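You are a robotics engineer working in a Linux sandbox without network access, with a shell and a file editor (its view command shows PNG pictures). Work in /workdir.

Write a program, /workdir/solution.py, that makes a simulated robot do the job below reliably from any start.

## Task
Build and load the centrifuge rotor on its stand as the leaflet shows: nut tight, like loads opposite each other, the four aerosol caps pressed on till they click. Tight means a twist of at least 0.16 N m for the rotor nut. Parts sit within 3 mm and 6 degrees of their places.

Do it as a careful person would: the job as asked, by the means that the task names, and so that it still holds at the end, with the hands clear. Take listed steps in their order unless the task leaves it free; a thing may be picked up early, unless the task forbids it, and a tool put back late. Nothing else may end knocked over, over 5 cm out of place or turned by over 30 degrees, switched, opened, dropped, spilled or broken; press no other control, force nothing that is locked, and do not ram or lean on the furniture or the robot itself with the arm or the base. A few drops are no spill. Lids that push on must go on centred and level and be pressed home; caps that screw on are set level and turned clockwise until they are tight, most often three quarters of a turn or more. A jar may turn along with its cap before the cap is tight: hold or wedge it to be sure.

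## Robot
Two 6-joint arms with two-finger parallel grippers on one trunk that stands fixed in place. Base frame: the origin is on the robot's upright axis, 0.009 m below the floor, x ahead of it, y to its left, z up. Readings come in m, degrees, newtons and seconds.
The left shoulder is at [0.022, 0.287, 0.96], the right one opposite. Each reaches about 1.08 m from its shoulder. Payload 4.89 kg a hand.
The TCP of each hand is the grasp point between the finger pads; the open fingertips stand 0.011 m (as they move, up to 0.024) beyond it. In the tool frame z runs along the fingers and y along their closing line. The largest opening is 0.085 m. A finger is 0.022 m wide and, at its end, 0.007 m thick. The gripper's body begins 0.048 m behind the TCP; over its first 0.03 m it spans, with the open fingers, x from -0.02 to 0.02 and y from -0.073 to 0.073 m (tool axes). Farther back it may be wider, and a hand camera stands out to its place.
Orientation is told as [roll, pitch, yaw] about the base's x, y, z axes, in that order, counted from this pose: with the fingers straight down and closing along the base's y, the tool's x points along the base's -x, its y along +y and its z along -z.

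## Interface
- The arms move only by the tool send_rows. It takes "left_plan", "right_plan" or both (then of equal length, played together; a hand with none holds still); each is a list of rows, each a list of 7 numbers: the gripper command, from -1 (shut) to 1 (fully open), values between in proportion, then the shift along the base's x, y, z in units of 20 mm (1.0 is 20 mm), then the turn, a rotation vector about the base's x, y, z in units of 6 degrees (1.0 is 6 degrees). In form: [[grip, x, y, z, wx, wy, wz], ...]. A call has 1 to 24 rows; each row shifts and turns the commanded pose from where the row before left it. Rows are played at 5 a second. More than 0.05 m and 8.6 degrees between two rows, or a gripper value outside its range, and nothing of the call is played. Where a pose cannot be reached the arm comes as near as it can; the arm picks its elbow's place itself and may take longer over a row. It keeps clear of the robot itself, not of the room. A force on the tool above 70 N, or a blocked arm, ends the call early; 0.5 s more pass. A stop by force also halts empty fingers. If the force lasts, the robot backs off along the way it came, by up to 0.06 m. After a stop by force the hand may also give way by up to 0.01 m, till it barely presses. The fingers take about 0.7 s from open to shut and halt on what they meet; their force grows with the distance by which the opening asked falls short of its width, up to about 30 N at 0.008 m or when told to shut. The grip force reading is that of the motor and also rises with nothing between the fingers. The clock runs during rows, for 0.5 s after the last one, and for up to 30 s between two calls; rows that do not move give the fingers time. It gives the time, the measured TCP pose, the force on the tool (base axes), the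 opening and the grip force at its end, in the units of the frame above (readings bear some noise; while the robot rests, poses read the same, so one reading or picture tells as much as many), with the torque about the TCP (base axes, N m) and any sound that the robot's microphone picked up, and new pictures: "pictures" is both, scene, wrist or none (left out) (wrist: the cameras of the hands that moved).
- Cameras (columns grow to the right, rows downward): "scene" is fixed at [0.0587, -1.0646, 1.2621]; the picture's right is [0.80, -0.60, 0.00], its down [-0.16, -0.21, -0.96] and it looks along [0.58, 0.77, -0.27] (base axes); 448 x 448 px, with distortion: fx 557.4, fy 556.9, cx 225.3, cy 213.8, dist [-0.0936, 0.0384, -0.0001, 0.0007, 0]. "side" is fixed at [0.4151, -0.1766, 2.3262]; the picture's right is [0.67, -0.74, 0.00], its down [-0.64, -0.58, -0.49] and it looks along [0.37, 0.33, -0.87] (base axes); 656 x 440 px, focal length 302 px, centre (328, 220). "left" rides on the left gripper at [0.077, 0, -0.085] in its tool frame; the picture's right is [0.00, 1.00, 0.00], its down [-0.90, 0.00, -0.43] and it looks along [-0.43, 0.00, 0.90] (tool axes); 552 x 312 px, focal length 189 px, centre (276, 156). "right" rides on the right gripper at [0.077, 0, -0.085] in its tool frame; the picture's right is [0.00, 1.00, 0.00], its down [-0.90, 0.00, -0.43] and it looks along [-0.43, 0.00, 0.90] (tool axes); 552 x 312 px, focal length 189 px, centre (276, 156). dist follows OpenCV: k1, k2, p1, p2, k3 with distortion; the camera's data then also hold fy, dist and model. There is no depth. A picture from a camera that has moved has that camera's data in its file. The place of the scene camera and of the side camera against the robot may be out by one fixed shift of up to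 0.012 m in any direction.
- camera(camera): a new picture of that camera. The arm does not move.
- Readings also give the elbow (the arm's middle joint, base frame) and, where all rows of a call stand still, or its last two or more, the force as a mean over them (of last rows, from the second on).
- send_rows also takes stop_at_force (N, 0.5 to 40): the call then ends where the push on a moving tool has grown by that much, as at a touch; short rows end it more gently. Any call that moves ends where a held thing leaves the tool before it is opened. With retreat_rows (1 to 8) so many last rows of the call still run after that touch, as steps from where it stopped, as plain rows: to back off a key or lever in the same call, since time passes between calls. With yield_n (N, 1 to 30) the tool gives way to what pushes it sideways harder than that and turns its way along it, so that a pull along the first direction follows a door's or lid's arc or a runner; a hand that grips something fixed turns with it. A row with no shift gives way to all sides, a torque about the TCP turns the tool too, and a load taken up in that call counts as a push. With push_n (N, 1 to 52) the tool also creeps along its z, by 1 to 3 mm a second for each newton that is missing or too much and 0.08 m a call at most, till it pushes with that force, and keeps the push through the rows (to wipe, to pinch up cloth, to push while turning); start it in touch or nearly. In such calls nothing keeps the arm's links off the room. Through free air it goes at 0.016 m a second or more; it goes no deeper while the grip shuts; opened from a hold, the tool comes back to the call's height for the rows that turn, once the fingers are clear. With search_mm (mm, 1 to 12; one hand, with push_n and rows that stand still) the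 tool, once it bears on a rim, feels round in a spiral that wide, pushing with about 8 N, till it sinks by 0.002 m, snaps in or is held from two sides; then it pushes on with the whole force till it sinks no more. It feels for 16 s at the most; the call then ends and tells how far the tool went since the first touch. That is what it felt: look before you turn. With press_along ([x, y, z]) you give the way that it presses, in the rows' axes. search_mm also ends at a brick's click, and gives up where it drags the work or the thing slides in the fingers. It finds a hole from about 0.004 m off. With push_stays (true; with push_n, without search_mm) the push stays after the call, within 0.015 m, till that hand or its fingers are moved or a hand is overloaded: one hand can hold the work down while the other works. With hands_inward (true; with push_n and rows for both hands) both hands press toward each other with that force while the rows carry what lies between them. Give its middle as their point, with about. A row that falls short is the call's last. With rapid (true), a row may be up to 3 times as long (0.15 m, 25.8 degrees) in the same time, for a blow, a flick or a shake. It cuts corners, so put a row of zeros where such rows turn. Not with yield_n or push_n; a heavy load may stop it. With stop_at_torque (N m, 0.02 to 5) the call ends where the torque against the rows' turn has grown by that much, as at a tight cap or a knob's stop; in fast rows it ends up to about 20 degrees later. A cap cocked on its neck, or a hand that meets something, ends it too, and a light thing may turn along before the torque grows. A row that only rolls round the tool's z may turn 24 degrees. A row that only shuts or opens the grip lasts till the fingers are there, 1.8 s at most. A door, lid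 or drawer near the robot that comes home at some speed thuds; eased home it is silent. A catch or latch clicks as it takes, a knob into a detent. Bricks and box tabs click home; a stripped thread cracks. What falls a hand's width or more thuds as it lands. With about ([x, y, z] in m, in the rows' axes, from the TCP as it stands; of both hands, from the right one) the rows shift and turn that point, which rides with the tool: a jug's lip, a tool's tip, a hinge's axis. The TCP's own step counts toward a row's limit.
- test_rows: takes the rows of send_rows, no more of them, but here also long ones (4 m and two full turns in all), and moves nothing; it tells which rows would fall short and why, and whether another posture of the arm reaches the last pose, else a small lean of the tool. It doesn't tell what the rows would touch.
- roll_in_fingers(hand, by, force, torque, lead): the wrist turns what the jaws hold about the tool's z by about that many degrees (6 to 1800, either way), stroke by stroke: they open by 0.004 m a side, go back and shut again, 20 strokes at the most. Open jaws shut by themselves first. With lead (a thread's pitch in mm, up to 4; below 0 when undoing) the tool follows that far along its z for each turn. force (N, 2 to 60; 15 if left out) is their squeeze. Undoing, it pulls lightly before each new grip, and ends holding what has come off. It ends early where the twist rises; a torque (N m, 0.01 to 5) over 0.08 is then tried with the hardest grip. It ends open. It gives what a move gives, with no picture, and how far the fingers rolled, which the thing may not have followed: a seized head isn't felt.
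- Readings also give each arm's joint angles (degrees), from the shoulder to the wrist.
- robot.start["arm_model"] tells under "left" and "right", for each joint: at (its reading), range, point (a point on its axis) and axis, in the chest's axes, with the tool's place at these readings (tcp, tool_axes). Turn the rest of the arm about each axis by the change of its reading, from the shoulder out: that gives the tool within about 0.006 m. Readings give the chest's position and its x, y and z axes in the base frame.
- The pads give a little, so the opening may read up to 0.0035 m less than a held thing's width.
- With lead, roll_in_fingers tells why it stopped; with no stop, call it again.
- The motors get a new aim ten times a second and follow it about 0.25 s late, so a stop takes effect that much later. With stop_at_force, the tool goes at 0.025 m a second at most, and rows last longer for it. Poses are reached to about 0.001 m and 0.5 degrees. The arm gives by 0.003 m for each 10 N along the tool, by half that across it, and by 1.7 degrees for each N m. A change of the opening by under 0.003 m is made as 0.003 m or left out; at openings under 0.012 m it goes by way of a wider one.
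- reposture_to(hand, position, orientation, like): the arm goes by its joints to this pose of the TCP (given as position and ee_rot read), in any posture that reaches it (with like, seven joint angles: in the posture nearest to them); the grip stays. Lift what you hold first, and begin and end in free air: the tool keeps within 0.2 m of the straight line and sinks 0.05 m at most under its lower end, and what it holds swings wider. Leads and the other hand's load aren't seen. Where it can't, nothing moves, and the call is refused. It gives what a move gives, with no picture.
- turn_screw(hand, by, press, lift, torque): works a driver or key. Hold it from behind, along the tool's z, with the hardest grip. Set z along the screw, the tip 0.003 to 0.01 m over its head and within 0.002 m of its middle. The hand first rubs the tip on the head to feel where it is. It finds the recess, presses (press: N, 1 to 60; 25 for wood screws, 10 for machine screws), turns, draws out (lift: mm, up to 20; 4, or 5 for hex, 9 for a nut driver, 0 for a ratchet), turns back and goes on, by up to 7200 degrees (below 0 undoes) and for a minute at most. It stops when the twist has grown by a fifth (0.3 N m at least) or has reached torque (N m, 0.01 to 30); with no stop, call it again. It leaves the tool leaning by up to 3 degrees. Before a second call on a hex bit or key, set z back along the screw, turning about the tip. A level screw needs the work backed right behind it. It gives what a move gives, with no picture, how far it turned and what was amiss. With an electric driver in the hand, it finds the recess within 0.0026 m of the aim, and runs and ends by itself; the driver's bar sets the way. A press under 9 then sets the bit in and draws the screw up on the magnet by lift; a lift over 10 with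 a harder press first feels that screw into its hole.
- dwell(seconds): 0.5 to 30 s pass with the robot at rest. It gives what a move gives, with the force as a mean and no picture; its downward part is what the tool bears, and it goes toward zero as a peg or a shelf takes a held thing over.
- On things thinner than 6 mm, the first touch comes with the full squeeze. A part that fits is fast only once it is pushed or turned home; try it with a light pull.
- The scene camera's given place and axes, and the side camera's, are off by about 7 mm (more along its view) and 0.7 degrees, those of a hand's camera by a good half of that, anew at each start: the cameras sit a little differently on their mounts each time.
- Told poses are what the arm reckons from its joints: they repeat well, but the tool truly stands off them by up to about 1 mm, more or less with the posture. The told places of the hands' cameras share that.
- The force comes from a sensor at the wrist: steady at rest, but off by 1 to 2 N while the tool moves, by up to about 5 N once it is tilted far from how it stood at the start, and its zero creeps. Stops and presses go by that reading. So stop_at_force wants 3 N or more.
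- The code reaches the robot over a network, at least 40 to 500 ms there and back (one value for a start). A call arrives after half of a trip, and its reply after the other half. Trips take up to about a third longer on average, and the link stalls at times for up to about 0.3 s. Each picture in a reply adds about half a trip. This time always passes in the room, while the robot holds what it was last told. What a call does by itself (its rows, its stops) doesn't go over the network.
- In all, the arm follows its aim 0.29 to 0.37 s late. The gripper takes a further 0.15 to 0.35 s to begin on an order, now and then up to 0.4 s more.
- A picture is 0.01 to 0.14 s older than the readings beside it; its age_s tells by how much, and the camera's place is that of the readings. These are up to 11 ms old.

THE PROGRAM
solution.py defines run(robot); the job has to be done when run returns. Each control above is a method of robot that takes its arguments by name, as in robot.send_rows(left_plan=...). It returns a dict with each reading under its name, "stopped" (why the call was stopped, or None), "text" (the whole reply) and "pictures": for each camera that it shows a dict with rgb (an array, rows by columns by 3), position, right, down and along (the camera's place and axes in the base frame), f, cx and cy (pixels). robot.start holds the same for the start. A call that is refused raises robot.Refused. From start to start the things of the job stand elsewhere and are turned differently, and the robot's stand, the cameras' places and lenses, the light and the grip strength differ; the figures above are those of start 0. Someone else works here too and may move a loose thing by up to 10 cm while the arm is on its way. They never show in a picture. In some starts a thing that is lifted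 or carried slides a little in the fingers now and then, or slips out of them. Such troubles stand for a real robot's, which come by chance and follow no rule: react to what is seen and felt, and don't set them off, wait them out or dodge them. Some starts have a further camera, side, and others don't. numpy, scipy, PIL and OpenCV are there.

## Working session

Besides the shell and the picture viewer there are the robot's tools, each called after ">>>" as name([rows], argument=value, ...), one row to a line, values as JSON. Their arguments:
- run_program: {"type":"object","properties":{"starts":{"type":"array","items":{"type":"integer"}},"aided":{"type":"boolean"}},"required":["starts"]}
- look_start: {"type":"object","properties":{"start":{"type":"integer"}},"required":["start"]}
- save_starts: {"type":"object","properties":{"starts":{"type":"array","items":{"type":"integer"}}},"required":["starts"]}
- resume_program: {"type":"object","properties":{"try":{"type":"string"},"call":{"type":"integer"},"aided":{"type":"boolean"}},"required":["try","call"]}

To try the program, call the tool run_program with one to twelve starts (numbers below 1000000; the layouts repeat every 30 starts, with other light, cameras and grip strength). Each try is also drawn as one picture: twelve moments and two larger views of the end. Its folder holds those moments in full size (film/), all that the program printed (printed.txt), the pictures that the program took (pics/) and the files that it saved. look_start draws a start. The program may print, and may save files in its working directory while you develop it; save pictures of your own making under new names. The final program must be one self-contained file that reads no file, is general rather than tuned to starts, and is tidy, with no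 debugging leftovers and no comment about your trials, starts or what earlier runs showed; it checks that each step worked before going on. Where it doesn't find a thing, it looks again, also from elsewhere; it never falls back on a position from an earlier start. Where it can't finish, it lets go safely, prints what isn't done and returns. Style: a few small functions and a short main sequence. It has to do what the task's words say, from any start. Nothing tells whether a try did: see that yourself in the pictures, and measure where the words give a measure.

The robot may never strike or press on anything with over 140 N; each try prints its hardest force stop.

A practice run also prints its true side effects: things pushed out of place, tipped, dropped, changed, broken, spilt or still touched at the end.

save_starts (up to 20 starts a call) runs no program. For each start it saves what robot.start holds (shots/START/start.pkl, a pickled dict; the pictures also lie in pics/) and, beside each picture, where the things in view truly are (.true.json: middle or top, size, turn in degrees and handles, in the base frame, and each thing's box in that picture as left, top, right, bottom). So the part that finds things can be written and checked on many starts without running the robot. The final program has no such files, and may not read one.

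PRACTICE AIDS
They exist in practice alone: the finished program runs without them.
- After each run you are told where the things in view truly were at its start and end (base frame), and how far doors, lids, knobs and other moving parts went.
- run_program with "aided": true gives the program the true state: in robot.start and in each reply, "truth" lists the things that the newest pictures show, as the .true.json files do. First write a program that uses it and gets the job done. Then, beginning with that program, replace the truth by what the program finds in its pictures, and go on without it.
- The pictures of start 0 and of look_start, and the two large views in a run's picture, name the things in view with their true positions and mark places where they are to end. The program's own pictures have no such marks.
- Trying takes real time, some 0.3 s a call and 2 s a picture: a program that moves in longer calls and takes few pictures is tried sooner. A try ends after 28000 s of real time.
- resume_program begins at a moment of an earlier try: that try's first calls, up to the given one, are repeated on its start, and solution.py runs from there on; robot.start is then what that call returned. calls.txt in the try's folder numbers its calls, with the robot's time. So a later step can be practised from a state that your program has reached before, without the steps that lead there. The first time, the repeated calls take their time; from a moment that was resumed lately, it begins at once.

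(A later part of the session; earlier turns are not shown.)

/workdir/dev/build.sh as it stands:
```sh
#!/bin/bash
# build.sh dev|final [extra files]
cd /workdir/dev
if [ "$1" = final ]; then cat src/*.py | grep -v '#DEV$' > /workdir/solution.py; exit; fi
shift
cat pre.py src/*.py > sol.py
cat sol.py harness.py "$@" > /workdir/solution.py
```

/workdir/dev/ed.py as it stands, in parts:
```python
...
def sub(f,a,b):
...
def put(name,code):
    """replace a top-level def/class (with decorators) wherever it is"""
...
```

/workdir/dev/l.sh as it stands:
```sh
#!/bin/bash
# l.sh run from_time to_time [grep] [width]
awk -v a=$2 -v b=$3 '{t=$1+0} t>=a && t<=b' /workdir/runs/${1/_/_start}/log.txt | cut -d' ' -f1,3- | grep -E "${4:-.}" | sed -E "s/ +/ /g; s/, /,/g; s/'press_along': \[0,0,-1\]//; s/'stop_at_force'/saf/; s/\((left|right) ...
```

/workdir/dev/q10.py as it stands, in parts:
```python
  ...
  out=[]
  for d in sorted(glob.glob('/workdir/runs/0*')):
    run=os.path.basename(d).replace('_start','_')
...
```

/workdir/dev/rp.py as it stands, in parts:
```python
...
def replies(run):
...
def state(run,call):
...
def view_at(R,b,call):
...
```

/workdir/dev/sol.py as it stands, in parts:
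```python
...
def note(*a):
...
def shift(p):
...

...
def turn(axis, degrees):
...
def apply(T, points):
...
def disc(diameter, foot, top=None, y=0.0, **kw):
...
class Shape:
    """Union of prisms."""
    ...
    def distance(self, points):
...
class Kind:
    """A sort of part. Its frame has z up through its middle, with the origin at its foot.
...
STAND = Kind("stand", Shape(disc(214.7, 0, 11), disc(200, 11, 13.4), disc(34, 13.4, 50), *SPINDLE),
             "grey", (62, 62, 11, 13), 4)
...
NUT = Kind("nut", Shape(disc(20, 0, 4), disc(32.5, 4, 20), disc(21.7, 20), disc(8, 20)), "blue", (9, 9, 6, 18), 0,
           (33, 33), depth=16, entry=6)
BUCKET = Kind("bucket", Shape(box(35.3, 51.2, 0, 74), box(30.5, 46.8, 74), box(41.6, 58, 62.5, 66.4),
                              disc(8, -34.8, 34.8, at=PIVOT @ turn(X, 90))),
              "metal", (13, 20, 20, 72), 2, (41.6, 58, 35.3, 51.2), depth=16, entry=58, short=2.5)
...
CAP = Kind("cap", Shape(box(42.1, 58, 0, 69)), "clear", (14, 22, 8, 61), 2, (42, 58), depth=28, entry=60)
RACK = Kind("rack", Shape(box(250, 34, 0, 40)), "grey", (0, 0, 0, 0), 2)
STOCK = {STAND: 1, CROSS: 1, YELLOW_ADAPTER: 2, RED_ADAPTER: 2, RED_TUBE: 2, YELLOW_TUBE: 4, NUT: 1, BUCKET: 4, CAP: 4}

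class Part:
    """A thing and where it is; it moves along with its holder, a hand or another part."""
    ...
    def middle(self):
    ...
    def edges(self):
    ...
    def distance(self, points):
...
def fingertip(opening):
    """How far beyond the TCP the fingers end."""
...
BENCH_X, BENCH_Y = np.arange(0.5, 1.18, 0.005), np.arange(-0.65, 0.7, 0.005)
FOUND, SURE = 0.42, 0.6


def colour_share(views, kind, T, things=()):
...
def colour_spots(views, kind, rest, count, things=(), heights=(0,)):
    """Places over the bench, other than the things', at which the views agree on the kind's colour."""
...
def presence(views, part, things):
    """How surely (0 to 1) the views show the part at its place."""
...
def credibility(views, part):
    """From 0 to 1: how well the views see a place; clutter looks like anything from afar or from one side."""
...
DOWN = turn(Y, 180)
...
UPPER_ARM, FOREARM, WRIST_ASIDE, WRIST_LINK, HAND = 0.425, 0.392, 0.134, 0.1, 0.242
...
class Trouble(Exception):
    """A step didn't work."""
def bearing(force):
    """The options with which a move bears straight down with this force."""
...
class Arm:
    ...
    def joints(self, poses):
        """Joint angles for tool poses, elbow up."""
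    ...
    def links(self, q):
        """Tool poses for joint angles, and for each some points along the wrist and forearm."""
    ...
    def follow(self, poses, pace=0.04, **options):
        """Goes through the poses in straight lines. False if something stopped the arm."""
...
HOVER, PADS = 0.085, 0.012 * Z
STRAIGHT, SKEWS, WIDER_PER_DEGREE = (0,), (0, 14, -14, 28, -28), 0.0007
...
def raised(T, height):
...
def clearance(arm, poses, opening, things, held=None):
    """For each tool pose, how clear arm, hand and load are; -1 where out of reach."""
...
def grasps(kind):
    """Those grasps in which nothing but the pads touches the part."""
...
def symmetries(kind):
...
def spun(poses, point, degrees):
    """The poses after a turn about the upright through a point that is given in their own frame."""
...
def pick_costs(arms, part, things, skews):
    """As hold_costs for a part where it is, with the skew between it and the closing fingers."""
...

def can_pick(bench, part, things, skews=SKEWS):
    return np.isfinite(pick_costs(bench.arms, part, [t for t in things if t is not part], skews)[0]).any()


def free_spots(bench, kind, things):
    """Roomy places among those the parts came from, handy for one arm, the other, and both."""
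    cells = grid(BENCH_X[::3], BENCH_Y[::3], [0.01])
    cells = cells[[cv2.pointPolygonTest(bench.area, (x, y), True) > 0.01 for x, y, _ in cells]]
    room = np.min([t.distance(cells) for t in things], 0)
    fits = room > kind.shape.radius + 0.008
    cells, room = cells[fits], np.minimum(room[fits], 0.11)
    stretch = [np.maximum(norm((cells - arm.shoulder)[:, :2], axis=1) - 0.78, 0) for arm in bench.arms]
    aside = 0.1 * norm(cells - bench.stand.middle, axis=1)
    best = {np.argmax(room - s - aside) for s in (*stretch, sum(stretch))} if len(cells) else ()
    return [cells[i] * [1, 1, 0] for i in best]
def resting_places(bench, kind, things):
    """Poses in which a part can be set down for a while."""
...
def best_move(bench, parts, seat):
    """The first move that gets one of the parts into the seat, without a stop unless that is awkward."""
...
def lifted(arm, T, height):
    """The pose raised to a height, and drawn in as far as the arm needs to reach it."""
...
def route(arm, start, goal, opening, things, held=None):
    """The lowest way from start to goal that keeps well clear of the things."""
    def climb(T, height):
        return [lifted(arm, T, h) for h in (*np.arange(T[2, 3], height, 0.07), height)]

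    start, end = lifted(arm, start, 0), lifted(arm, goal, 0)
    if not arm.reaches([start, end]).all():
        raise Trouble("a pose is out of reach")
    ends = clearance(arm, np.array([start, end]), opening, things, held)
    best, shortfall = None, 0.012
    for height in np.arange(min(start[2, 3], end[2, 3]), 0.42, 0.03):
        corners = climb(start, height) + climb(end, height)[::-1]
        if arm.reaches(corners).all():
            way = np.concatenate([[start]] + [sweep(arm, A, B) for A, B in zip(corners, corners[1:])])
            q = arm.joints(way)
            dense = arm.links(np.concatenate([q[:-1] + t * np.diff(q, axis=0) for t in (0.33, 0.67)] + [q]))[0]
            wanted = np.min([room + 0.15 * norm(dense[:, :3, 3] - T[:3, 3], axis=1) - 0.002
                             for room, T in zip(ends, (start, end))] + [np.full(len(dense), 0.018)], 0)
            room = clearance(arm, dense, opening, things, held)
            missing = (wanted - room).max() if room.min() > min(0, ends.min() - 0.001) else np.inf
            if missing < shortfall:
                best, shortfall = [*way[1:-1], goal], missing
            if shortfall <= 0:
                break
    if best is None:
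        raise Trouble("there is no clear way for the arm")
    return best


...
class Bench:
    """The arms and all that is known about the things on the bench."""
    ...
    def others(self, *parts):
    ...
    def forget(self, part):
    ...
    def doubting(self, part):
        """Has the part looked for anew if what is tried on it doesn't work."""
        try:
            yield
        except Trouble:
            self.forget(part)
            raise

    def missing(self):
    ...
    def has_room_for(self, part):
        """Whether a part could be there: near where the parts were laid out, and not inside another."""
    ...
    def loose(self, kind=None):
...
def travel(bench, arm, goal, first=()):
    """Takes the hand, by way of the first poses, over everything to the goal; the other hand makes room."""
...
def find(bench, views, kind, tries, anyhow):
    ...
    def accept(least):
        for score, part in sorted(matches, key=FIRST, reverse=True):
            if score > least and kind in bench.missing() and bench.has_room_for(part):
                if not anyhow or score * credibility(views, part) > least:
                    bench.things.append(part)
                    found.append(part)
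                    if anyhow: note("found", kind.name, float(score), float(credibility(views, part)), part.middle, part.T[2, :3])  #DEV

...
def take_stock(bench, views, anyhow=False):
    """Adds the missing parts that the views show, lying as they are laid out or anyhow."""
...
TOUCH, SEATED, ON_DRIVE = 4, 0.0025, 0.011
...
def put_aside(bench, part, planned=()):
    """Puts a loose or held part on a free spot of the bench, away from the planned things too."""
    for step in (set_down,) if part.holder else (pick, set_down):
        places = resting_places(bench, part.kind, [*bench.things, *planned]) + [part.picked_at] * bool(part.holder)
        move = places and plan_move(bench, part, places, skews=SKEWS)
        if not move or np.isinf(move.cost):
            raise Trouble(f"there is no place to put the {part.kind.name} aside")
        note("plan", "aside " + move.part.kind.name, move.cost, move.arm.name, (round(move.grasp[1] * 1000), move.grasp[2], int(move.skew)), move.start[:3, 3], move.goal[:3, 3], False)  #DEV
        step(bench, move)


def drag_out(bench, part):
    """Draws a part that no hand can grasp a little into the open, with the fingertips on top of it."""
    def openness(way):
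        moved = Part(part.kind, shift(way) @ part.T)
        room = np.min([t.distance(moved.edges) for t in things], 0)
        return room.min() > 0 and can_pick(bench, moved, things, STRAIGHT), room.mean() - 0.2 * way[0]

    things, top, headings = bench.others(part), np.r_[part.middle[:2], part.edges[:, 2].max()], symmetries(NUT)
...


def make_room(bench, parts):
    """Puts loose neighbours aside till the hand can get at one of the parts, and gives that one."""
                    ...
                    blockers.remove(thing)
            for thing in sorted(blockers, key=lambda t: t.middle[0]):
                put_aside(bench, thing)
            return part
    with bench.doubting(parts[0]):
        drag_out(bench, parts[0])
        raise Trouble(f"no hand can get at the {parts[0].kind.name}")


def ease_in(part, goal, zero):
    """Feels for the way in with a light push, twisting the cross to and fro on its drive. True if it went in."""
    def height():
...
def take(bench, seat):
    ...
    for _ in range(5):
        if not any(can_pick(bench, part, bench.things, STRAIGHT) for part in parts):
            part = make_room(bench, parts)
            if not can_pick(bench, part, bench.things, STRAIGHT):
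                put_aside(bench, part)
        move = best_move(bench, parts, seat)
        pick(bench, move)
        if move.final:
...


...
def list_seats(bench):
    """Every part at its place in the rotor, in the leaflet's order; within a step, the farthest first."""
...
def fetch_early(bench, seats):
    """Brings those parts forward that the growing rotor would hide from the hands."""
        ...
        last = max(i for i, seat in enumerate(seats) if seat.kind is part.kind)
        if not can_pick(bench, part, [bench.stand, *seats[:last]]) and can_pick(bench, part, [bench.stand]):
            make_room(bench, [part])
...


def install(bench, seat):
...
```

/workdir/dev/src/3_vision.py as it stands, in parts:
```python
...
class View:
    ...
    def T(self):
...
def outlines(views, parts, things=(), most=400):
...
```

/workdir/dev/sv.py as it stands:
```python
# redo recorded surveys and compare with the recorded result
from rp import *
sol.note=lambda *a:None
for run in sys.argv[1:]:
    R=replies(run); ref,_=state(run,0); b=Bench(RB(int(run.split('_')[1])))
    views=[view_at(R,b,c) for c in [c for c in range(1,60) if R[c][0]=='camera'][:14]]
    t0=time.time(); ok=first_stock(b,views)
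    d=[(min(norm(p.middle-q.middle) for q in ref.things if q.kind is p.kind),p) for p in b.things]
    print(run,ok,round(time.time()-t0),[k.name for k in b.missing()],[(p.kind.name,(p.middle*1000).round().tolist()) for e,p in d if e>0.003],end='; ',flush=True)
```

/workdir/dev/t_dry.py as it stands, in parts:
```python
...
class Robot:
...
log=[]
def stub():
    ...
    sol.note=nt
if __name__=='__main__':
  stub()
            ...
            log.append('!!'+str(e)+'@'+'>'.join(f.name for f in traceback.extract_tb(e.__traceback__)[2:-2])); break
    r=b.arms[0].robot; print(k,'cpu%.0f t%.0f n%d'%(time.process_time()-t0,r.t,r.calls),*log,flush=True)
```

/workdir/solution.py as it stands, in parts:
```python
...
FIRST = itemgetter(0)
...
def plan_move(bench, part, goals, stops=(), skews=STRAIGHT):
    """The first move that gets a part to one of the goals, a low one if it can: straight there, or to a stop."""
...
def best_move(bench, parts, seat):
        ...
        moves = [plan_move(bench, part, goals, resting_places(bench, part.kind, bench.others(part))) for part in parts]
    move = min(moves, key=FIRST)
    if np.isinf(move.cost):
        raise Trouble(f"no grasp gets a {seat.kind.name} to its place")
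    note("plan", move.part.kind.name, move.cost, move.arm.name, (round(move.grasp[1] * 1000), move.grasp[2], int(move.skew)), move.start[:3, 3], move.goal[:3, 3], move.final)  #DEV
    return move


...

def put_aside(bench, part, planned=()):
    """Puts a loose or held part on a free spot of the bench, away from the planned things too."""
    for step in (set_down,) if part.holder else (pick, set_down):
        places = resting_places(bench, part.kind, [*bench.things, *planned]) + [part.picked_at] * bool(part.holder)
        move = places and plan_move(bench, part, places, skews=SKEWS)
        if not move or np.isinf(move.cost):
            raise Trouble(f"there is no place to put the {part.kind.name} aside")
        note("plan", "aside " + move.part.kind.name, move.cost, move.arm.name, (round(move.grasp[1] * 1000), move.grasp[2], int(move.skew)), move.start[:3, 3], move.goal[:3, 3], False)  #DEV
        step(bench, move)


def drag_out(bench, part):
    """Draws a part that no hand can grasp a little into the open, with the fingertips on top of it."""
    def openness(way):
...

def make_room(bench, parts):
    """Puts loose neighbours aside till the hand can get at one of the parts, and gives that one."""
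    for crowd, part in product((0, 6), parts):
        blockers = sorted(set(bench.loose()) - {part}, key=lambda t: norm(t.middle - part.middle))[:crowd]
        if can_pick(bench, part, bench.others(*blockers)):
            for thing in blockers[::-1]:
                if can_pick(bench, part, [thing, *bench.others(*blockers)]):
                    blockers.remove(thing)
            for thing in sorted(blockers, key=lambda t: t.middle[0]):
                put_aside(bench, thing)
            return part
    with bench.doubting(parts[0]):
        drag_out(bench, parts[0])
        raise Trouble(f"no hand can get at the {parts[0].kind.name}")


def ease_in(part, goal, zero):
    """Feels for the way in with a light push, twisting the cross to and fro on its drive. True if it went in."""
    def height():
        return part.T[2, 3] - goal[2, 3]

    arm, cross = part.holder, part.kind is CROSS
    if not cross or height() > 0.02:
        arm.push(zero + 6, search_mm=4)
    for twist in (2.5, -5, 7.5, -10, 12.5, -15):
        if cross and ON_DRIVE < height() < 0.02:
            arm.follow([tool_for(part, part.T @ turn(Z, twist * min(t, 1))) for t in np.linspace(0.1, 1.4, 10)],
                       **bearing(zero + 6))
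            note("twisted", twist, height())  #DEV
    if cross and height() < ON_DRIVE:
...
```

```bash
cd /workdir/dev && cat > q13.py <<'E'
from rp import *
for run in ('011_33','012_63'):
    R=replies(run); b,_=state(run,0)
    cams=[c for c in range(1,70) if R[c][0]=='camera']
    views=[view_at(R,b,c) for c in cams[14:21]]
    p=max(b.loose(BUCKET),key=lambda t:t.middle[0]); print(p.middle,[v.T[:3,3].round(2).tolist() for v in views])
    print([round(o.weight,1) for o in outlines(views,[p])],credibility(views,p),presence(views,p,b.things))
    b.things.remove(p); take_stock(b,views,True); print(b.missing())
E
python3 q13.py
```

```text
[1.10520833 0.56829341 0.037     ] [[0.68, 0.5, 0.33], [0.77, 0.49, 0.32], [0.85, 0.5, 0.3], [0.84, 0.32, 0.3], [0.8, 0.12, 0.3], [0.74, 0.12, 0.33], [0.66, 0.22, 0.33]]
[np.float64(5.0), np.float64(7.1), np.float64(4.9), np.float64(1.0)] 0.8634930595692696 0.6716172502099924
tumbled bucket [1105.  320.   32.] 0 [1101.6  316.9   41.1]
tumbled bucket [580. 175.  80.] 0 [583.7 179.8  91.1]
tumbled bucket [1175.  110.   32.] 0 [1154.8  116.3   40.3]
tumbled bucket [1080.  560.   80.] 0.722 [1105.8  568.6   35.8]
found bucket 0.722 0.862 [1105.8  568.6   35.8] [ -0.7 -24.  999.7]
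rivals bucket 0.72 0.666 0.327 0.44 0.585
mouth cap [716.7 155.5  21.1] 0.694
mouth cap [658.3 378.2  21.1] 0
mouth cap [734.1 589.2  21.1] 0.494
Counter()
[1.10636878 0.57009604 0.037     ] [[0.67, 0.5, 0.33], [0.76, 0.49, 0.32], [0.84, 0.5, 0.3], [0.84, 0.32, 0.3], [0.8, 0.12, 0.3], [0.74, 0.12, 0.33], [0.65, 0.23, 0.33]]
[np.float64(0.6), np.float64(4.9), np.float64(7.0), np.float64(4.9), np.float64(0.9)] 0.8586824007643823 0.622478017604561
tumbled bucket [1175.  115.   32.] 0.491 [1139.4  119.2   50.9]
tumbled bucket [580. 180.  80.] 0 [578.7 192.4  89.5]
tumbled bucket [1105.  320.   32.] 0.489 [1100.1  319.1   42.2]
tumbled bucket [1080.  560.   80.] 0.679 [1106.8  570.4   36. ]
tumbled bucket [560. 170.  20.] 0 [551.6 177.3  25.9]
tumbled bucket [1005.  545.  128.] 0 [1008.1  545.   126.6]
found bucket 0.679 0.857 [1106.8  570.4   36. ] [ -3.1 -23.7 999.7]
rivals bucket 0.681 0.613 0.33 0.386 0.54
Counter()
```

```bash
cd /workdir/dev && cat > q14.py <<'E'
from rp import *
out=[]
for d in sorted(glob.glob('/workdir/runs/0*')):
    run=os.path.basename(d).replace('_start','_')
    if int(run[:3]) not in (18,21,23) and run not in ('011_33','012_63','011_39'): continue
    R=replies(run); b,_=state(run,0)
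    cams=[c for c in range(1,70) if R[c][0]=='camera']
    if run=='023_93': max(b.loose(BUCKET),key=lambda t:t.middle[0]).T=shift([1.105,.569,0])@turn(Z,-37)
    for cs in (cams[:14],cams[14:21])[:1+(run in('011_33','012_63'))]:
        views=[view_at(R,b,c) for c in cs]
        spots=np.array(colour_spots(views,BUCKET,BUCKET.upright,100,[t for t in b.things if t.kind not in (BUCKET,CAP)]))
        r=[]
        for p in b.loose(BUCKET):
            near=np.flatnonzero(abs(spots-p.middle)[:,:2].max(1)<0.02); r.append(int(near[0]) if len(near) else 999)
        if max(r)>7: print(run,len(spots),sorted(r),end='; ',flush=True)
E
python3 q14.py
```

```text
011_33 90 [0, 1, 5, 999]; 011_39 100 [0, 1, 3, 39]; 012_63 90 [0, 1, 6, 36]; 018_65 89 [0, 1, 2, 12]; 018_69 100 [0, 1, 7, 30]; 018_75 100 [0, 1, 2, 8]; 021_82 90 [0, 1, 2, 13]; 023_93 100 [0, 1, 9, 999]; 
```

```bash
cd /workdir/dev && python3 - <<'E'
from ed import *
sub('4_','''FOUND, SURE = 0.42, 0.6
''','''FOUND, SURE = 0.42, 0.6
LOOKALIKE = {BUCKET: 0.55}  # what grey clutter, such as the leaflet's drawings, may score
''')
sub('7_','''            if score > least and kind in bench.missing() and bench.has_room_for(part):''','''            if score > max(least, LOOKALIKE.get(kind, 0)) and kind in bench.missing() and bench.has_room_for(part):''')
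sub('7_','''        """Has the part looked for anew if what is tried on it doesn't work."""
        try:
            yield
        except Trouble:
            self.forget(part)
            raise''','''        """Has a loose part looked for anew if what is tried on it doesn't work."""
        try:
            yield
        except Trouble:
            if part in self.loose():
                self.forget(part)
            raise''')
sub('2_','''STOCK = {''','''PATCH = Kind("patch kept free", Shape(disc(120, 0, 40)), "grey", (0, 0, 0, 0), 0)
STOCK = {''')
put('can_pick','''
def can_pick(bench, part, things, skews=SKEWS):
    return np.isfinite(pick_costs(bench.arms, part, [t for t in things if t is not part], skews)[0]).any()


def lane_to(bench, part, things):
    """The patches of the bench that an arm is low over while it takes the part from among the things."""
    costs, turns, skews = pick_costs(bench.arms, part, things, SKEWS)
    a, g = np.unravel_index(costs.argmin(), costs.shape)
    tool = spun(part.T @ symmetries(part.kind)[turns[a, g]] @ grasps(part.kind)[g].T, PADS, skews[a, g])
    wrist = bench.arms[a].links(bench.arms[a].joints(tool[None]))[1][0]
    hand = apply(tool, np.linspace(0 * Z, -HAND * Z, 4))
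    return [Part(PATCH, shift([x, y, 0])) for x, y, z in (*wrist, *hand) if z < 0.16]
''')
sub('8_','''    for step in (set_down,) if part.holder else (pick, set_down):
        places = resting_places(bench, part.kind, [*bench.things, *planned]) + [part.picked_at] * bool(part.holder)
''','''    places = resting_places(bench, part.kind, [*bench.things, *planned]) + [part.picked_at] * bool(part.holder)
    for step in (set_down,) if part.holder else (pick, set_down):
''')
put('drag_out','''
def plan_drag(bench, part):
    """The hand, its pose with the shut fingertips on top of the part, and the shift that best gets it into the open."""
    def openness(way):
        moved = Part(part.kind, shift(way) @ part.T)
        room = np.min([t.distance(moved.edges) for t in things], 0)
        return room.min() > 0 and can_pick(bench, moved, things, STRAIGHT), room.mean() - 0.2 * way[0]

    things, top, headings = bench.others(part), np.r_[part.middle[:2], part.edges[:, 2].max()], symmetries(NUT)
    tools = np.array([shift(top) @ T @ turn(Y, tilt) @ DOWN @ shift([edge, 0, -fingertip(0)]) for T in headings
                      for tilt in range(-60, 61, 10) for edge in (-0.007, 0.007) if tilt * edge >= -0.07])
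    for way in sorted(0.03 * headings[:, :3, 0], key=openness)[:-6:-1]:
        rooms = np.min([[clearance(arm, shift(move) @ tools, 0, things) for arm in bench.arms]
                        for move in (0 * way, way, 0.04 * Z)], 0)
        a, t = np.unravel_index((np.minimum(rooms, 0.004) - 0.003 * tools[:, 2, 2]).argmax(), rooms.shape)
        note("drag", way, rooms[a, t], tools[t][:3, 2], tools[t][:3, 0])  #DEV
        if rooms[a, t] > 0:
            return bench.arms[a], tools[t], way
    raise Trouble(f"no finger can get at the {part.kind.name}")


def drag_out(bench, part):
    """Draws a part that no hand can grasp a little into the open."""
    arm, tool, way = plan_drag(bench, part)
    arm.wanted = 0
    travel(bench, arm, raised(tool, 0.02))
    zero = arm.force[2]
    arm.follow([raised(tool, -0.008)], pace=0.002, stop_at_force=TOUCH)
    arm.follow([shift(way) @ arm.T], pace=0.002, **bearing(zero + 4))
    arm.follow([raised(arm.T, 0.03)])
''')
sub('8_','''            for thing in sorted(blockers, key=lambda t: t.middle[0]):
                put_aside(bench, thing)
''','''            lane = lane_to(bench, part, bench.others(part, *blockers))
            for thing in sorted(blockers, key=lambda t: t.middle[0]):
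                put_aside(bench, thing, lane)
''')
sub('8_','''        if not any(can_pick(bench, part, bench.things, STRAIGHT) for part in parts):
            part = make_room(bench, parts)
            if not can_pick(bench, part, bench.things, STRAIGHT):
                put_aside(bench, part)
        move = best_move(bench, parts, seat)
''','''        with bench.doubting(parts[0]):
            if not any(can_pick(bench, part, bench.things, STRAIGHT) for part in parts):
                part = make_room(bench, parts)
                if not can_pick(bench, part, bench.things, STRAIGHT):
                    put_aside(bench, part)
            move = best_move(bench, parts, seat)
''')
sub('9_','''        if not can_pick(bench, part, [bench.stand, *seats[:last]]) and can_pick(bench, part, [bench.stand]):''','''        if not can_pick(bench, part, [bench.stand, *seats[:last]], STRAIGHT) and can_pick(bench, part, [bench.stand]):''')
E
./build.sh dev; cat > t_real.py <<'E'
# dry planning from the real surveyed layouts, with jitter and a "mover"
from t_dry import *
from rp import state, os
RUNS={}
for d in sorted(glob.glob('/workdir/runs/0*')):
    run=os.path.basename(d).replace('_start','_')
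    if int(run[:3]) in (11,12,16,18,21,23) and run!='023_93': RUNS[int(run.split('_')[1])%30]=run
def real(k,seed,moved):
    ref,_=state(RUNS[k],0); b=Bench(Robot(k)); rng=np.random.default_rng(seed*100+k)
    h=rng.uniform(.73,.75)
    for a in b.arms: a.origin=np.array([0,0,h])
    b.things=[Part(t.kind,shift([*rng.normal(0,.001,2),0])@spun(t.T,t.shape.centre,rng.normal(0,1)*(t.kind is not RACK))) for t in ref.things]
    b.stand=next(t for t in b.things if t.kind is STAND); b.area=ref.area
    for p in rng.permutation([t for t in b.loose() if t.kind not in TUBES])[:moved]:
        for i in range(100):
            q=Part(p.kind,shift(turn(Z,rng.uniform(0,360))[:3,0]*rng.uniform(.04,.1))@spun(p.T,p.shape.centre,rng.uniform(-30,30)))
            if cv2.pointPolygonTest(b.area,q.middle[:2],True)>-.03 and q.middle[0]<1.1 and min(t.distance(q.edges).min() for t in b.others(p))>.01: p.T=q.T; break
    return b
if __name__=='__main__':
  stub(); seed,moved=int(sys.argv[2]),int(sys.argv[3])
  for k in eval(sys.argv[1]):
    b=real(k,seed,moved); log.clear(); t0=time.process_time()
    seats=list_seats(b)
    for seat in [None]+seats:
        try: install(b,seat) if seat else fetch_early(b,seats)
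        except Trouble as e:
            log.append('!!'+str(e)+'@'+'>'.join(f.name for f in traceback.extract_tb(e.__traceback__)[2:-1])); break
    r=b.arms[0].robot; print(k,'cpu%.0f t%.0f'%(time.process_time()-t0,r.t),*[l for l in log if l[0] in '!' or l[0]=='~' and l[1]!='c'],'caps~%d'%sum(l[:2]=='~c' for l in log),flush=True)
E
(timeout 570 python3 -u t_real.py "range(0,30,2)" 1 0 > o1 2>&1 &  timeout 570 python3 -u t_real.py "range(1,30,2)" 1 0 > o2 2>&1; wait); cat o1 o2
```

```text
0 cpu20 t695 caps~1
2 cpu19 t721 caps~1
4 cpu21 t762 ~bL0 caps~1
6 cpu21 t801 caps~1
8 cpu14 t711 caps~0
10 cpu19 t720 caps~1
12 cpu24 t729 caps~1
14 cpu13 t742 caps~0
16 cpu19 t686 caps~0
18 cpu19 t664 caps~0
20 cpu17 t727 ~yaL20 caps~0
22 cpu17 t676 caps~0
24 cpu28 t731 caps~2
26 cpu19 t693 caps~0
28 cpu21 t730 caps~1
1 cpu16 t728 caps~0
3 cpu18 t684 ~ayaL40 ~ayaL0 ~abL50s14 ~abL0 caps~0
5 cpu21 t701 caps~1
7 cpu20 t707 caps~1
9 cpu17 t719 caps~1
11 cpu24 t709 caps~2
13 cpu17 t701 caps~1
15 cpu17 t700 caps~1
17 cpu18 t692 caps~0
19 cpu17 t676 ~ayaL50s28 ~ayaL0 caps~0
21 cpu21 t702 caps~1
23 cpu16 t735 caps~0
25 cpu18 t699 caps~0
27 cpu20 t711 caps~1
29 cpu19 t709 ~abL40s-14 ~abL0 caps~0
```

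```bash
cd /workdir/dev && (timeout 570 python3 -u t_real.py "range(0,30)" 2 5 > o1 2>&1 &  timeout 570 python3 -u t_real.py "range(29,-1,-1)" 3 5 > o2 2>&1; wait); cat o1 o2 | grep -v "t[0-9]* caps"; cat o1 o2 | wc -l
```

```text
3 cpu17 t670 ~abL50s14 ~abL0 caps~0
4 cpu21 t757 ~acL120 ~acL0 ~bL0 caps~0
17 cpu19 t660 !!there is no clear way for the arm@place>bring>line_up>peek>travel>fly caps~0
19 cpu22 t693 ~ayaL50s28 ~ayaL0 caps~1
20 cpu19 t726 ~yaL20 caps~0
24 cpu25 t759 ~bL30 caps~2
19 cpu23 t691 ~ayaL50s28 ~ayaL0 caps~1
16 cpu23 t722 ~acL-60 ~acL0 caps~0
4 cpu24 t780 ~bL0 caps~1
3 cpu18 t686 ~ayaL40 ~ayaL0 ~abL50s28 ~abL0 caps~0
54
```

```bash
cd /workdir/dev && ./l.sh 023_95 712 812 "plan|hold|lowered|eased|room|TROUBLE|swing|found|pick" 170; ./l.sh 023_96 1025 1060 "plan|hold|lowered|eased|room|TROUBLE|swing" 170
```

```text
713s found yellow tube 0.649 0.925 [701.8 -69.5 7.6] [-999.8 0. 17.5]
713s plan yellow tube 6.48 right (16,40,0) [733.6 -96.9 6.9] [817. 120.7 49.6] True
725s [101] pick yellow tube [-0.6 -1. 0. ] [ -0. 0. -695.7] 0.453
738s hold 0.514 [0.6 0.1 0.1] [-0.0,0.4,0.0] 0.548 [-3. -0. 5.1] [0.3,0.8,-0.2] SLID
738s [104] swing [ 0.8 -0.5 -0. ] [-0.0,0.4,-0.6] now -2.67 0.787
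738s room 8.8 0.778
741s lowered [-0.1 0.3 52.1] [0.2,0.1,-0.1]
758s eased [ 0.4 1.4 50.4] [0.1,-0.3,-0.8]
762s hold 0.574 [-1.1 0.3 -0.2] [-0.0,0.3,-0.0] 0.598 [-1.4 0.3 -1.8] [-0.0,4.7,0.0] SLID
762s [106] swing [0.6 0.4 0.1] [-0.0,2.1,-1.1] now -0.588 0.832
762s room 6.51 5.39
765s lowered [-0.3 -0.2 52.2] [-0.1,-0.1,-0.2]
782s eased [ 0.2 0.4 51. ] [0.1,-0.4,-1.3]
787s hold 0.695 [-1.1 0. -0.2] [0.2,-0.2,-0.2] 0.619 [-1.7 0. -0.5] [0.2,3.1,-0.2] 
787s [108] swing [-0.1 0.1 0.1] [-0.0,0.1,-0.2] now -0.479 0.832
787s room 5.6 5.19
790s lowered [-0.1 0. 52.4] [-0.2,-0.2,-0.1]
808s eased [-0.5 1.1 50.4] [0.1,-0.2,-1.0]
808s !! TROUBLE the yellow tube doesn't go in
809s hold 0.742 [-1.1 0.4 -0.2] [-0.0,-1.5,0.0] 0.653 [-0.7 0.4 -2.1] [-0.2,3.1,0.2] 
809s plan aside yellow tube 4.11 right (16,0,0) [821.3 122.5 145.2] [ 800. -143. 6.9] False
1037s hold 0.861 [ 0.2 -0.1 0. ] [0.0,0.6,-0.2] 0.786 [ 0.3 -0.1 -0. ] [-0.0,0.8,-0.2] 
1037s [115] swing [-0. -1.1 0. ] [-0.0,1.9,-0.2] now -1.13 0.442
1037s room 17.4 0.608
1044s lowered [ 0.2 -0. 7.1] [-0.2,-0.0,-0.0]
1052s eased [1.2 0.6 7.2] [-0.6,0.7,-2.5]
1056s hold 0.509 [-1.2 -1.3 -0.1] [0.0,0.9,-0.0] 0.746 [-5. 0.5 6. ] [-0.1,0.1,0.0] SLID
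1056s [117] swing [0. 0.4 0. ] [-0.0,0.9,-0.5] now -0.209 0.475
1056s room -1e+03 0.725
1056s !! TROUBLE the cap has slid too far in the fingers
1056s hold 0.874 [-0.3 0.1 0. ] [0.0,0.1,0.0] 0.814 [-0.4 0.1 0.2] [0.0,0.1,0.0] 
1056s plan aside cap 3.83 left (59,0,0) [1020.4 36.5 152.7] [740. 25. 0.] False
```

```bash
cd /workdir/dev && cat > q15.py <<'E'
from t_real import *
stub()
b=real(17,2,5); seats=list_seats(b)
r0=sol.route
def r(arm,start,goal,opening,things,held=None):
    try: return r0(arm,start,goal,opening,things,held)
    except Trouble:
        print(arm.name,held.kind.name,'start',start[:3,3],arm.joints(start[None]).round(),'goal',goal[:3,3],arm.joints(goal[None]).round(),clearance(arm,np.array([start,goal]),opening,things,held))
        for t in things:
            c=clearance(arm,np.array([lifted(arm,start,start[2,3]+h) for h in np.arange(0,.12,.01)]),opening,[t],held)
            if c.min()<.012: print(t.kind.name,t.middle,(c*1000).round(1))
        raise
sol.route=r
try:
    for seat in [None]+seats: install(b,seat) if seat else fetch_early(b,seats)
except Trouble as e: print(e,log)
E
python3 q15.py
```

```text
left cap start [0.67835424 0.08902079 0.04503806] [[ 4. 62. 54. 65. 52. 27.]] goal [0.74977055 0.06632822 0.2239338 ] [[ 20.  34.  76. 126.  97.  24.]] [0.00135121 0.01792221]
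cross [0.8308343  0.01912806 0.073     ] [ 3.6  3.6  6.6 13.  16.1 17.9 25.7 30.  30.  30.  30.  30. ]
bucket [0.82370026 0.09077376 0.0506    ] [ 1.6  1.6  1.6 12.7 15.9 30.  30.  30.  30.  30.  30.  30. ]
bucket [0.7591886  0.01199402 0.0506    ] [10.9 11.8 15.5 16.7 17.8 20.1 23.6 30.  30.  30.  30.  30. ]
yellow adapter [0.82370026 0.09077376 0.0597    ] [ 8.1  8.1  8.1  8.1 15.9 15.9 30.  30.  30.  30.  30.  30. ]
cap [0.82370026 0.09077376 0.1155    ] [ 1.4  1.4  1.4  1.4  1.4  1.4  1.4  1.4  1.4  1.4 13.5 19.2]
there is no clear way for the arm ['cR10', 'nR10', '[l 344 t0]', 'bL10', 'bL10', 'bL10', 'bL20', 'yaL10', 'yaL30', 'raL10', 'raL0', 'rtR20', 'ytR10', 'ytR0', 'ytL10', 'ytR10', 'rtR0', 'cL30', 'cR-50', 'cL-50', 'cL30']
```

```bash
cd /workdir/dev && python3 - <<'E'
from ed import *
sub('6_','best, shortfall = None, 0.012','best, shortfall = None, np.inf')
sub('6_','''            missing = (wanted - room).max() if room.min() > min(0, ends.min() - 0.001) else np.inf
            if missing < shortfall:''','''            missing = norm(np.maximum(wanted - room, 0), 4)
            if missing < shortfall and room.min() > min(0, ends.min() - 0.001):''')
E
./build.sh dev; python3 q15.py; (timeout 520 python3 -u t_real.py "range(0,30)" 4 6 > o1 2>&1 &  timeout 520 python3 -u t_drop.py 5 16 > o2 2>&1; wait); cat o1 | grep -v "t[0-9]* caps"; cat o1 | wc -l; cut -c1-220 o2
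```

```text
3 cpu19 t666 ~abL50s28 ~abL0 caps~0
4 cpu26 t790 ~bL10 caps~1
9 cpu25 t733 ~bL0 caps~2
11 cpu21 t718 ~araL20 ~araL0 ~acL120s14 ~acL0 caps~1
15 cpu27 t770 ~ayaL10 ~ayaL0 ~acL120s28 ~acL0 caps~2
19 cpu15 t676 ~ayaL50s28 ~ayaL0 caps~0
26
{'cross': 90, 'yellow adapter': 114, 'red adapter': 114, 'red tube': 62, 'yellow tube': 68, 'nut': 87, 'bucket': 112, 'cap': 130}
NONE 35 0273 yellow tube [ 637. -165.    8.] [0.09 1.   0.02] [833.  51.] 0
NONE 37 0252 yellow tube [766. -35.   8.] [-0.87  0.5   0.02] [839.  56.] 1
NONE 40 0292 yellow tube [ 675. -192.    8.] [0.13 0.99 0.02] [825.   8.] 0
NONE 40 0218 red adapter [959.  26.  42.] [ 0.  0. -1.] [825.   8.] 0
NONE 42 0212 bucket [1185.  557.   37.] [0. 0. 1.] [849.  33.] 0
NONE 46 0303 yellow tube [ 784. -114.    8.] [-0.99  0.17  0.02] [804.  -1.] 1
NONE 46 0257 yellow tube [ 743. -140.    8.] [0.22 0.97 0.02] [804.  -1.] 1
NONE 49 0282 yellow tube [984.  25.   8.] [1.   0.01 0.02] [893. 126.] 0
NONE 49 0311 red tube [688. -77.   9.] [0.15 0.99 0.02] [893. 126.] 0
NOPLAN 63 0130 bucket [1064.  535.   20.] [0.09 0.99 0.05] [883. 209.] 1
yellow tube {'stops1': 17, 'NONE': 6, 'direct': 10, 'skew': 1}
cap {'stops1': 12, 'direct': 12}
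cross {'direct': 8}
red adapter {'direct': 10, 'stops1': 6, 'NONE': 1, 'skew': 1, 'stops2': 3}
bucket {'stops1': 17, 'stops2': 7, 'skew': 4, 'direct': 11, 'NONE': 1, 'room': 1, 'NOPLAN': 1}
nut {'direct': 6, 'stops1': 5, 'room': 1, 'stops2': 1}
yellow adapter {'stops1': 8, 'direct': 3, 'room': 1, 'stops2': 2}
red tube {'stops1': 3, 'direct': 3, 'stops2': 1, 'NONE': 1}
```

```bash
cd /workdir/dev && python3 - <<'E'
from ed import *
put('put_aside','''
def put_aside(bench, part, planned=()):
    """Puts a held part, or if it can a loose one, on a free spot of the bench, away from the planned things too."""
    places = resting_places(bench, part.kind, [*bench.things, *planned]) + [part.picked_at] * bool(part.holder)
    for step in (set_down,) if part.holder else (pick, set_down):
        move = places and plan_move(bench, part, places, skews=SKEWS)
        if not move or np.isinf(move.cost):
            break
        note("plan", "aside " + move.part.kind.name, move.cost, move.arm.name, (round(move.grasp[1] * 1000), move.grasp[2], int(move.skew)), move.start[:3, 3], move.goal[:3, 3], False)  #DEV
        step(bench, move)
    if part.holder:
        raise Trouble(f"there is no place to put the {part.kind.name} aside")
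''')
put('make_room','''
def make_room(bench, parts):
    """Puts loose neighbours aside till the hand can get at one of the parts, and gives that one, if any."""
    for crowd, part in product((0, 6), parts):
        blockers = sorted(set(bench.loose()) - {part}, key=lambda t: norm(t.middle - part.middle))[:crowd]
        if can_pick(bench, part, bench.others(*blockers)):
            for thing in blockers[::-1]:
                if can_pick(bench, part, [thing, *bench.others(*blockers)]):
                    blockers.remove(thing)
            lane = lane_to(bench, part, bench.others(part, *blockers))
            for thing in sorted(blockers, key=lambda t: t.middle[0]):
                put_aside(bench, thing, lane)
            return part
    return None


def clear_move(bench, parts, seat):
    """The best move for one of the parts, after getting it into the open if need be."""
    if not any(can_pick(bench, part, bench.things, STRAIGHT) for part in parts):
        part = make_room(bench, parts)
        if part and not can_pick(bench, part, bench.things, STRAIGHT):
            put_aside(bench, part)
    move = best_move(bench, parts, seat)
    if np.isinf(move.cost):
        with bench.doubting(parts[0]):
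            drag_out(bench, parts[0])
            raise Trouble(f"no grasp gets a {seat.kind.name} to its place")
    return move
''')
sub('8_','''        with bench.doubting(parts[0]):
            if not any(can_pick(bench, part, bench.things, STRAIGHT) for part in parts):
                part = make_room(bench, parts)
                if not can_pick(bench, part, bench.things, STRAIGHT):
                    put_aside(bench, part)
            move = best_move(bench, parts, seat)
''','''        move = clear_move(bench, parts, seat)
''')
sub('6_','''    move = min(moves, key=FIRST)
    if np.isinf(move.cost):
        raise Trouble(f"no grasp gets a {seat.kind.name} to its place")
''','''    move = min(moves, key=FIRST)  #DEV
''')
sub('6_','''move.final)  #DEV
    return move
''','''move.final)  #DEV
    return min(moves, key=FIRST)
''')
sub('7_','''        """Has a loose part looked for anew if what is tried on it doesn't work."""
        try:
            yield
        except Trouble:
            if part in self.loose():
                self.forget(part)
            raise''','''        """Has the part looked for anew if what is tried on it doesn't work."""
        try:
            yield
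        except Trouble:
            self.forget(part)
            raise''')
E
./build.sh dev; python3 lint.py; (timeout 520 python3 -u t_real.py "[3,19,29,11,15]" 4 6 > o1 2>&1 &  timeout 520 python3 -u sv.py 023_93 021_80 018_74 016_58 021_73 018_69 021_85 > o2 2>&1; wait); cat o1 o2; ./build.sh dev; head -3 ../solution.py
```

```text
long find 35
unused __getattr__
undefined {'CKCALL'} 1921
3 cpu18 t666 ~abL50s28 ~abL0 caps~0
19 cpu17 t676 ~ayaL50s28 ~ayaL0 caps~0
29 cpu19 t703 ~abL40s-14 ~abL0 caps~0
11 cpu22 t718 ~araL20 ~araL0 ~acL120s14 ~acL0 caps~1
15 cpu29 t770 ~ayaL10 ~ayaL0 ~acL120s28 ~acL0 caps~2
023_93 True 8 ['bucket'] []; 021_80 True 7 [] []; 018_74 True 8 [] []; 016_58 True 7 [] []; 021_73 True 7 [] []; 018_69 True 7 [] []; 021_85 True 7 [] []; import os
for _k in ("OMP_NUM_THREADS", "OPENBLAS_NUM_THREADS"): os.environ[_k] = "1"
import numpy as np, time, pickle, cv2
```

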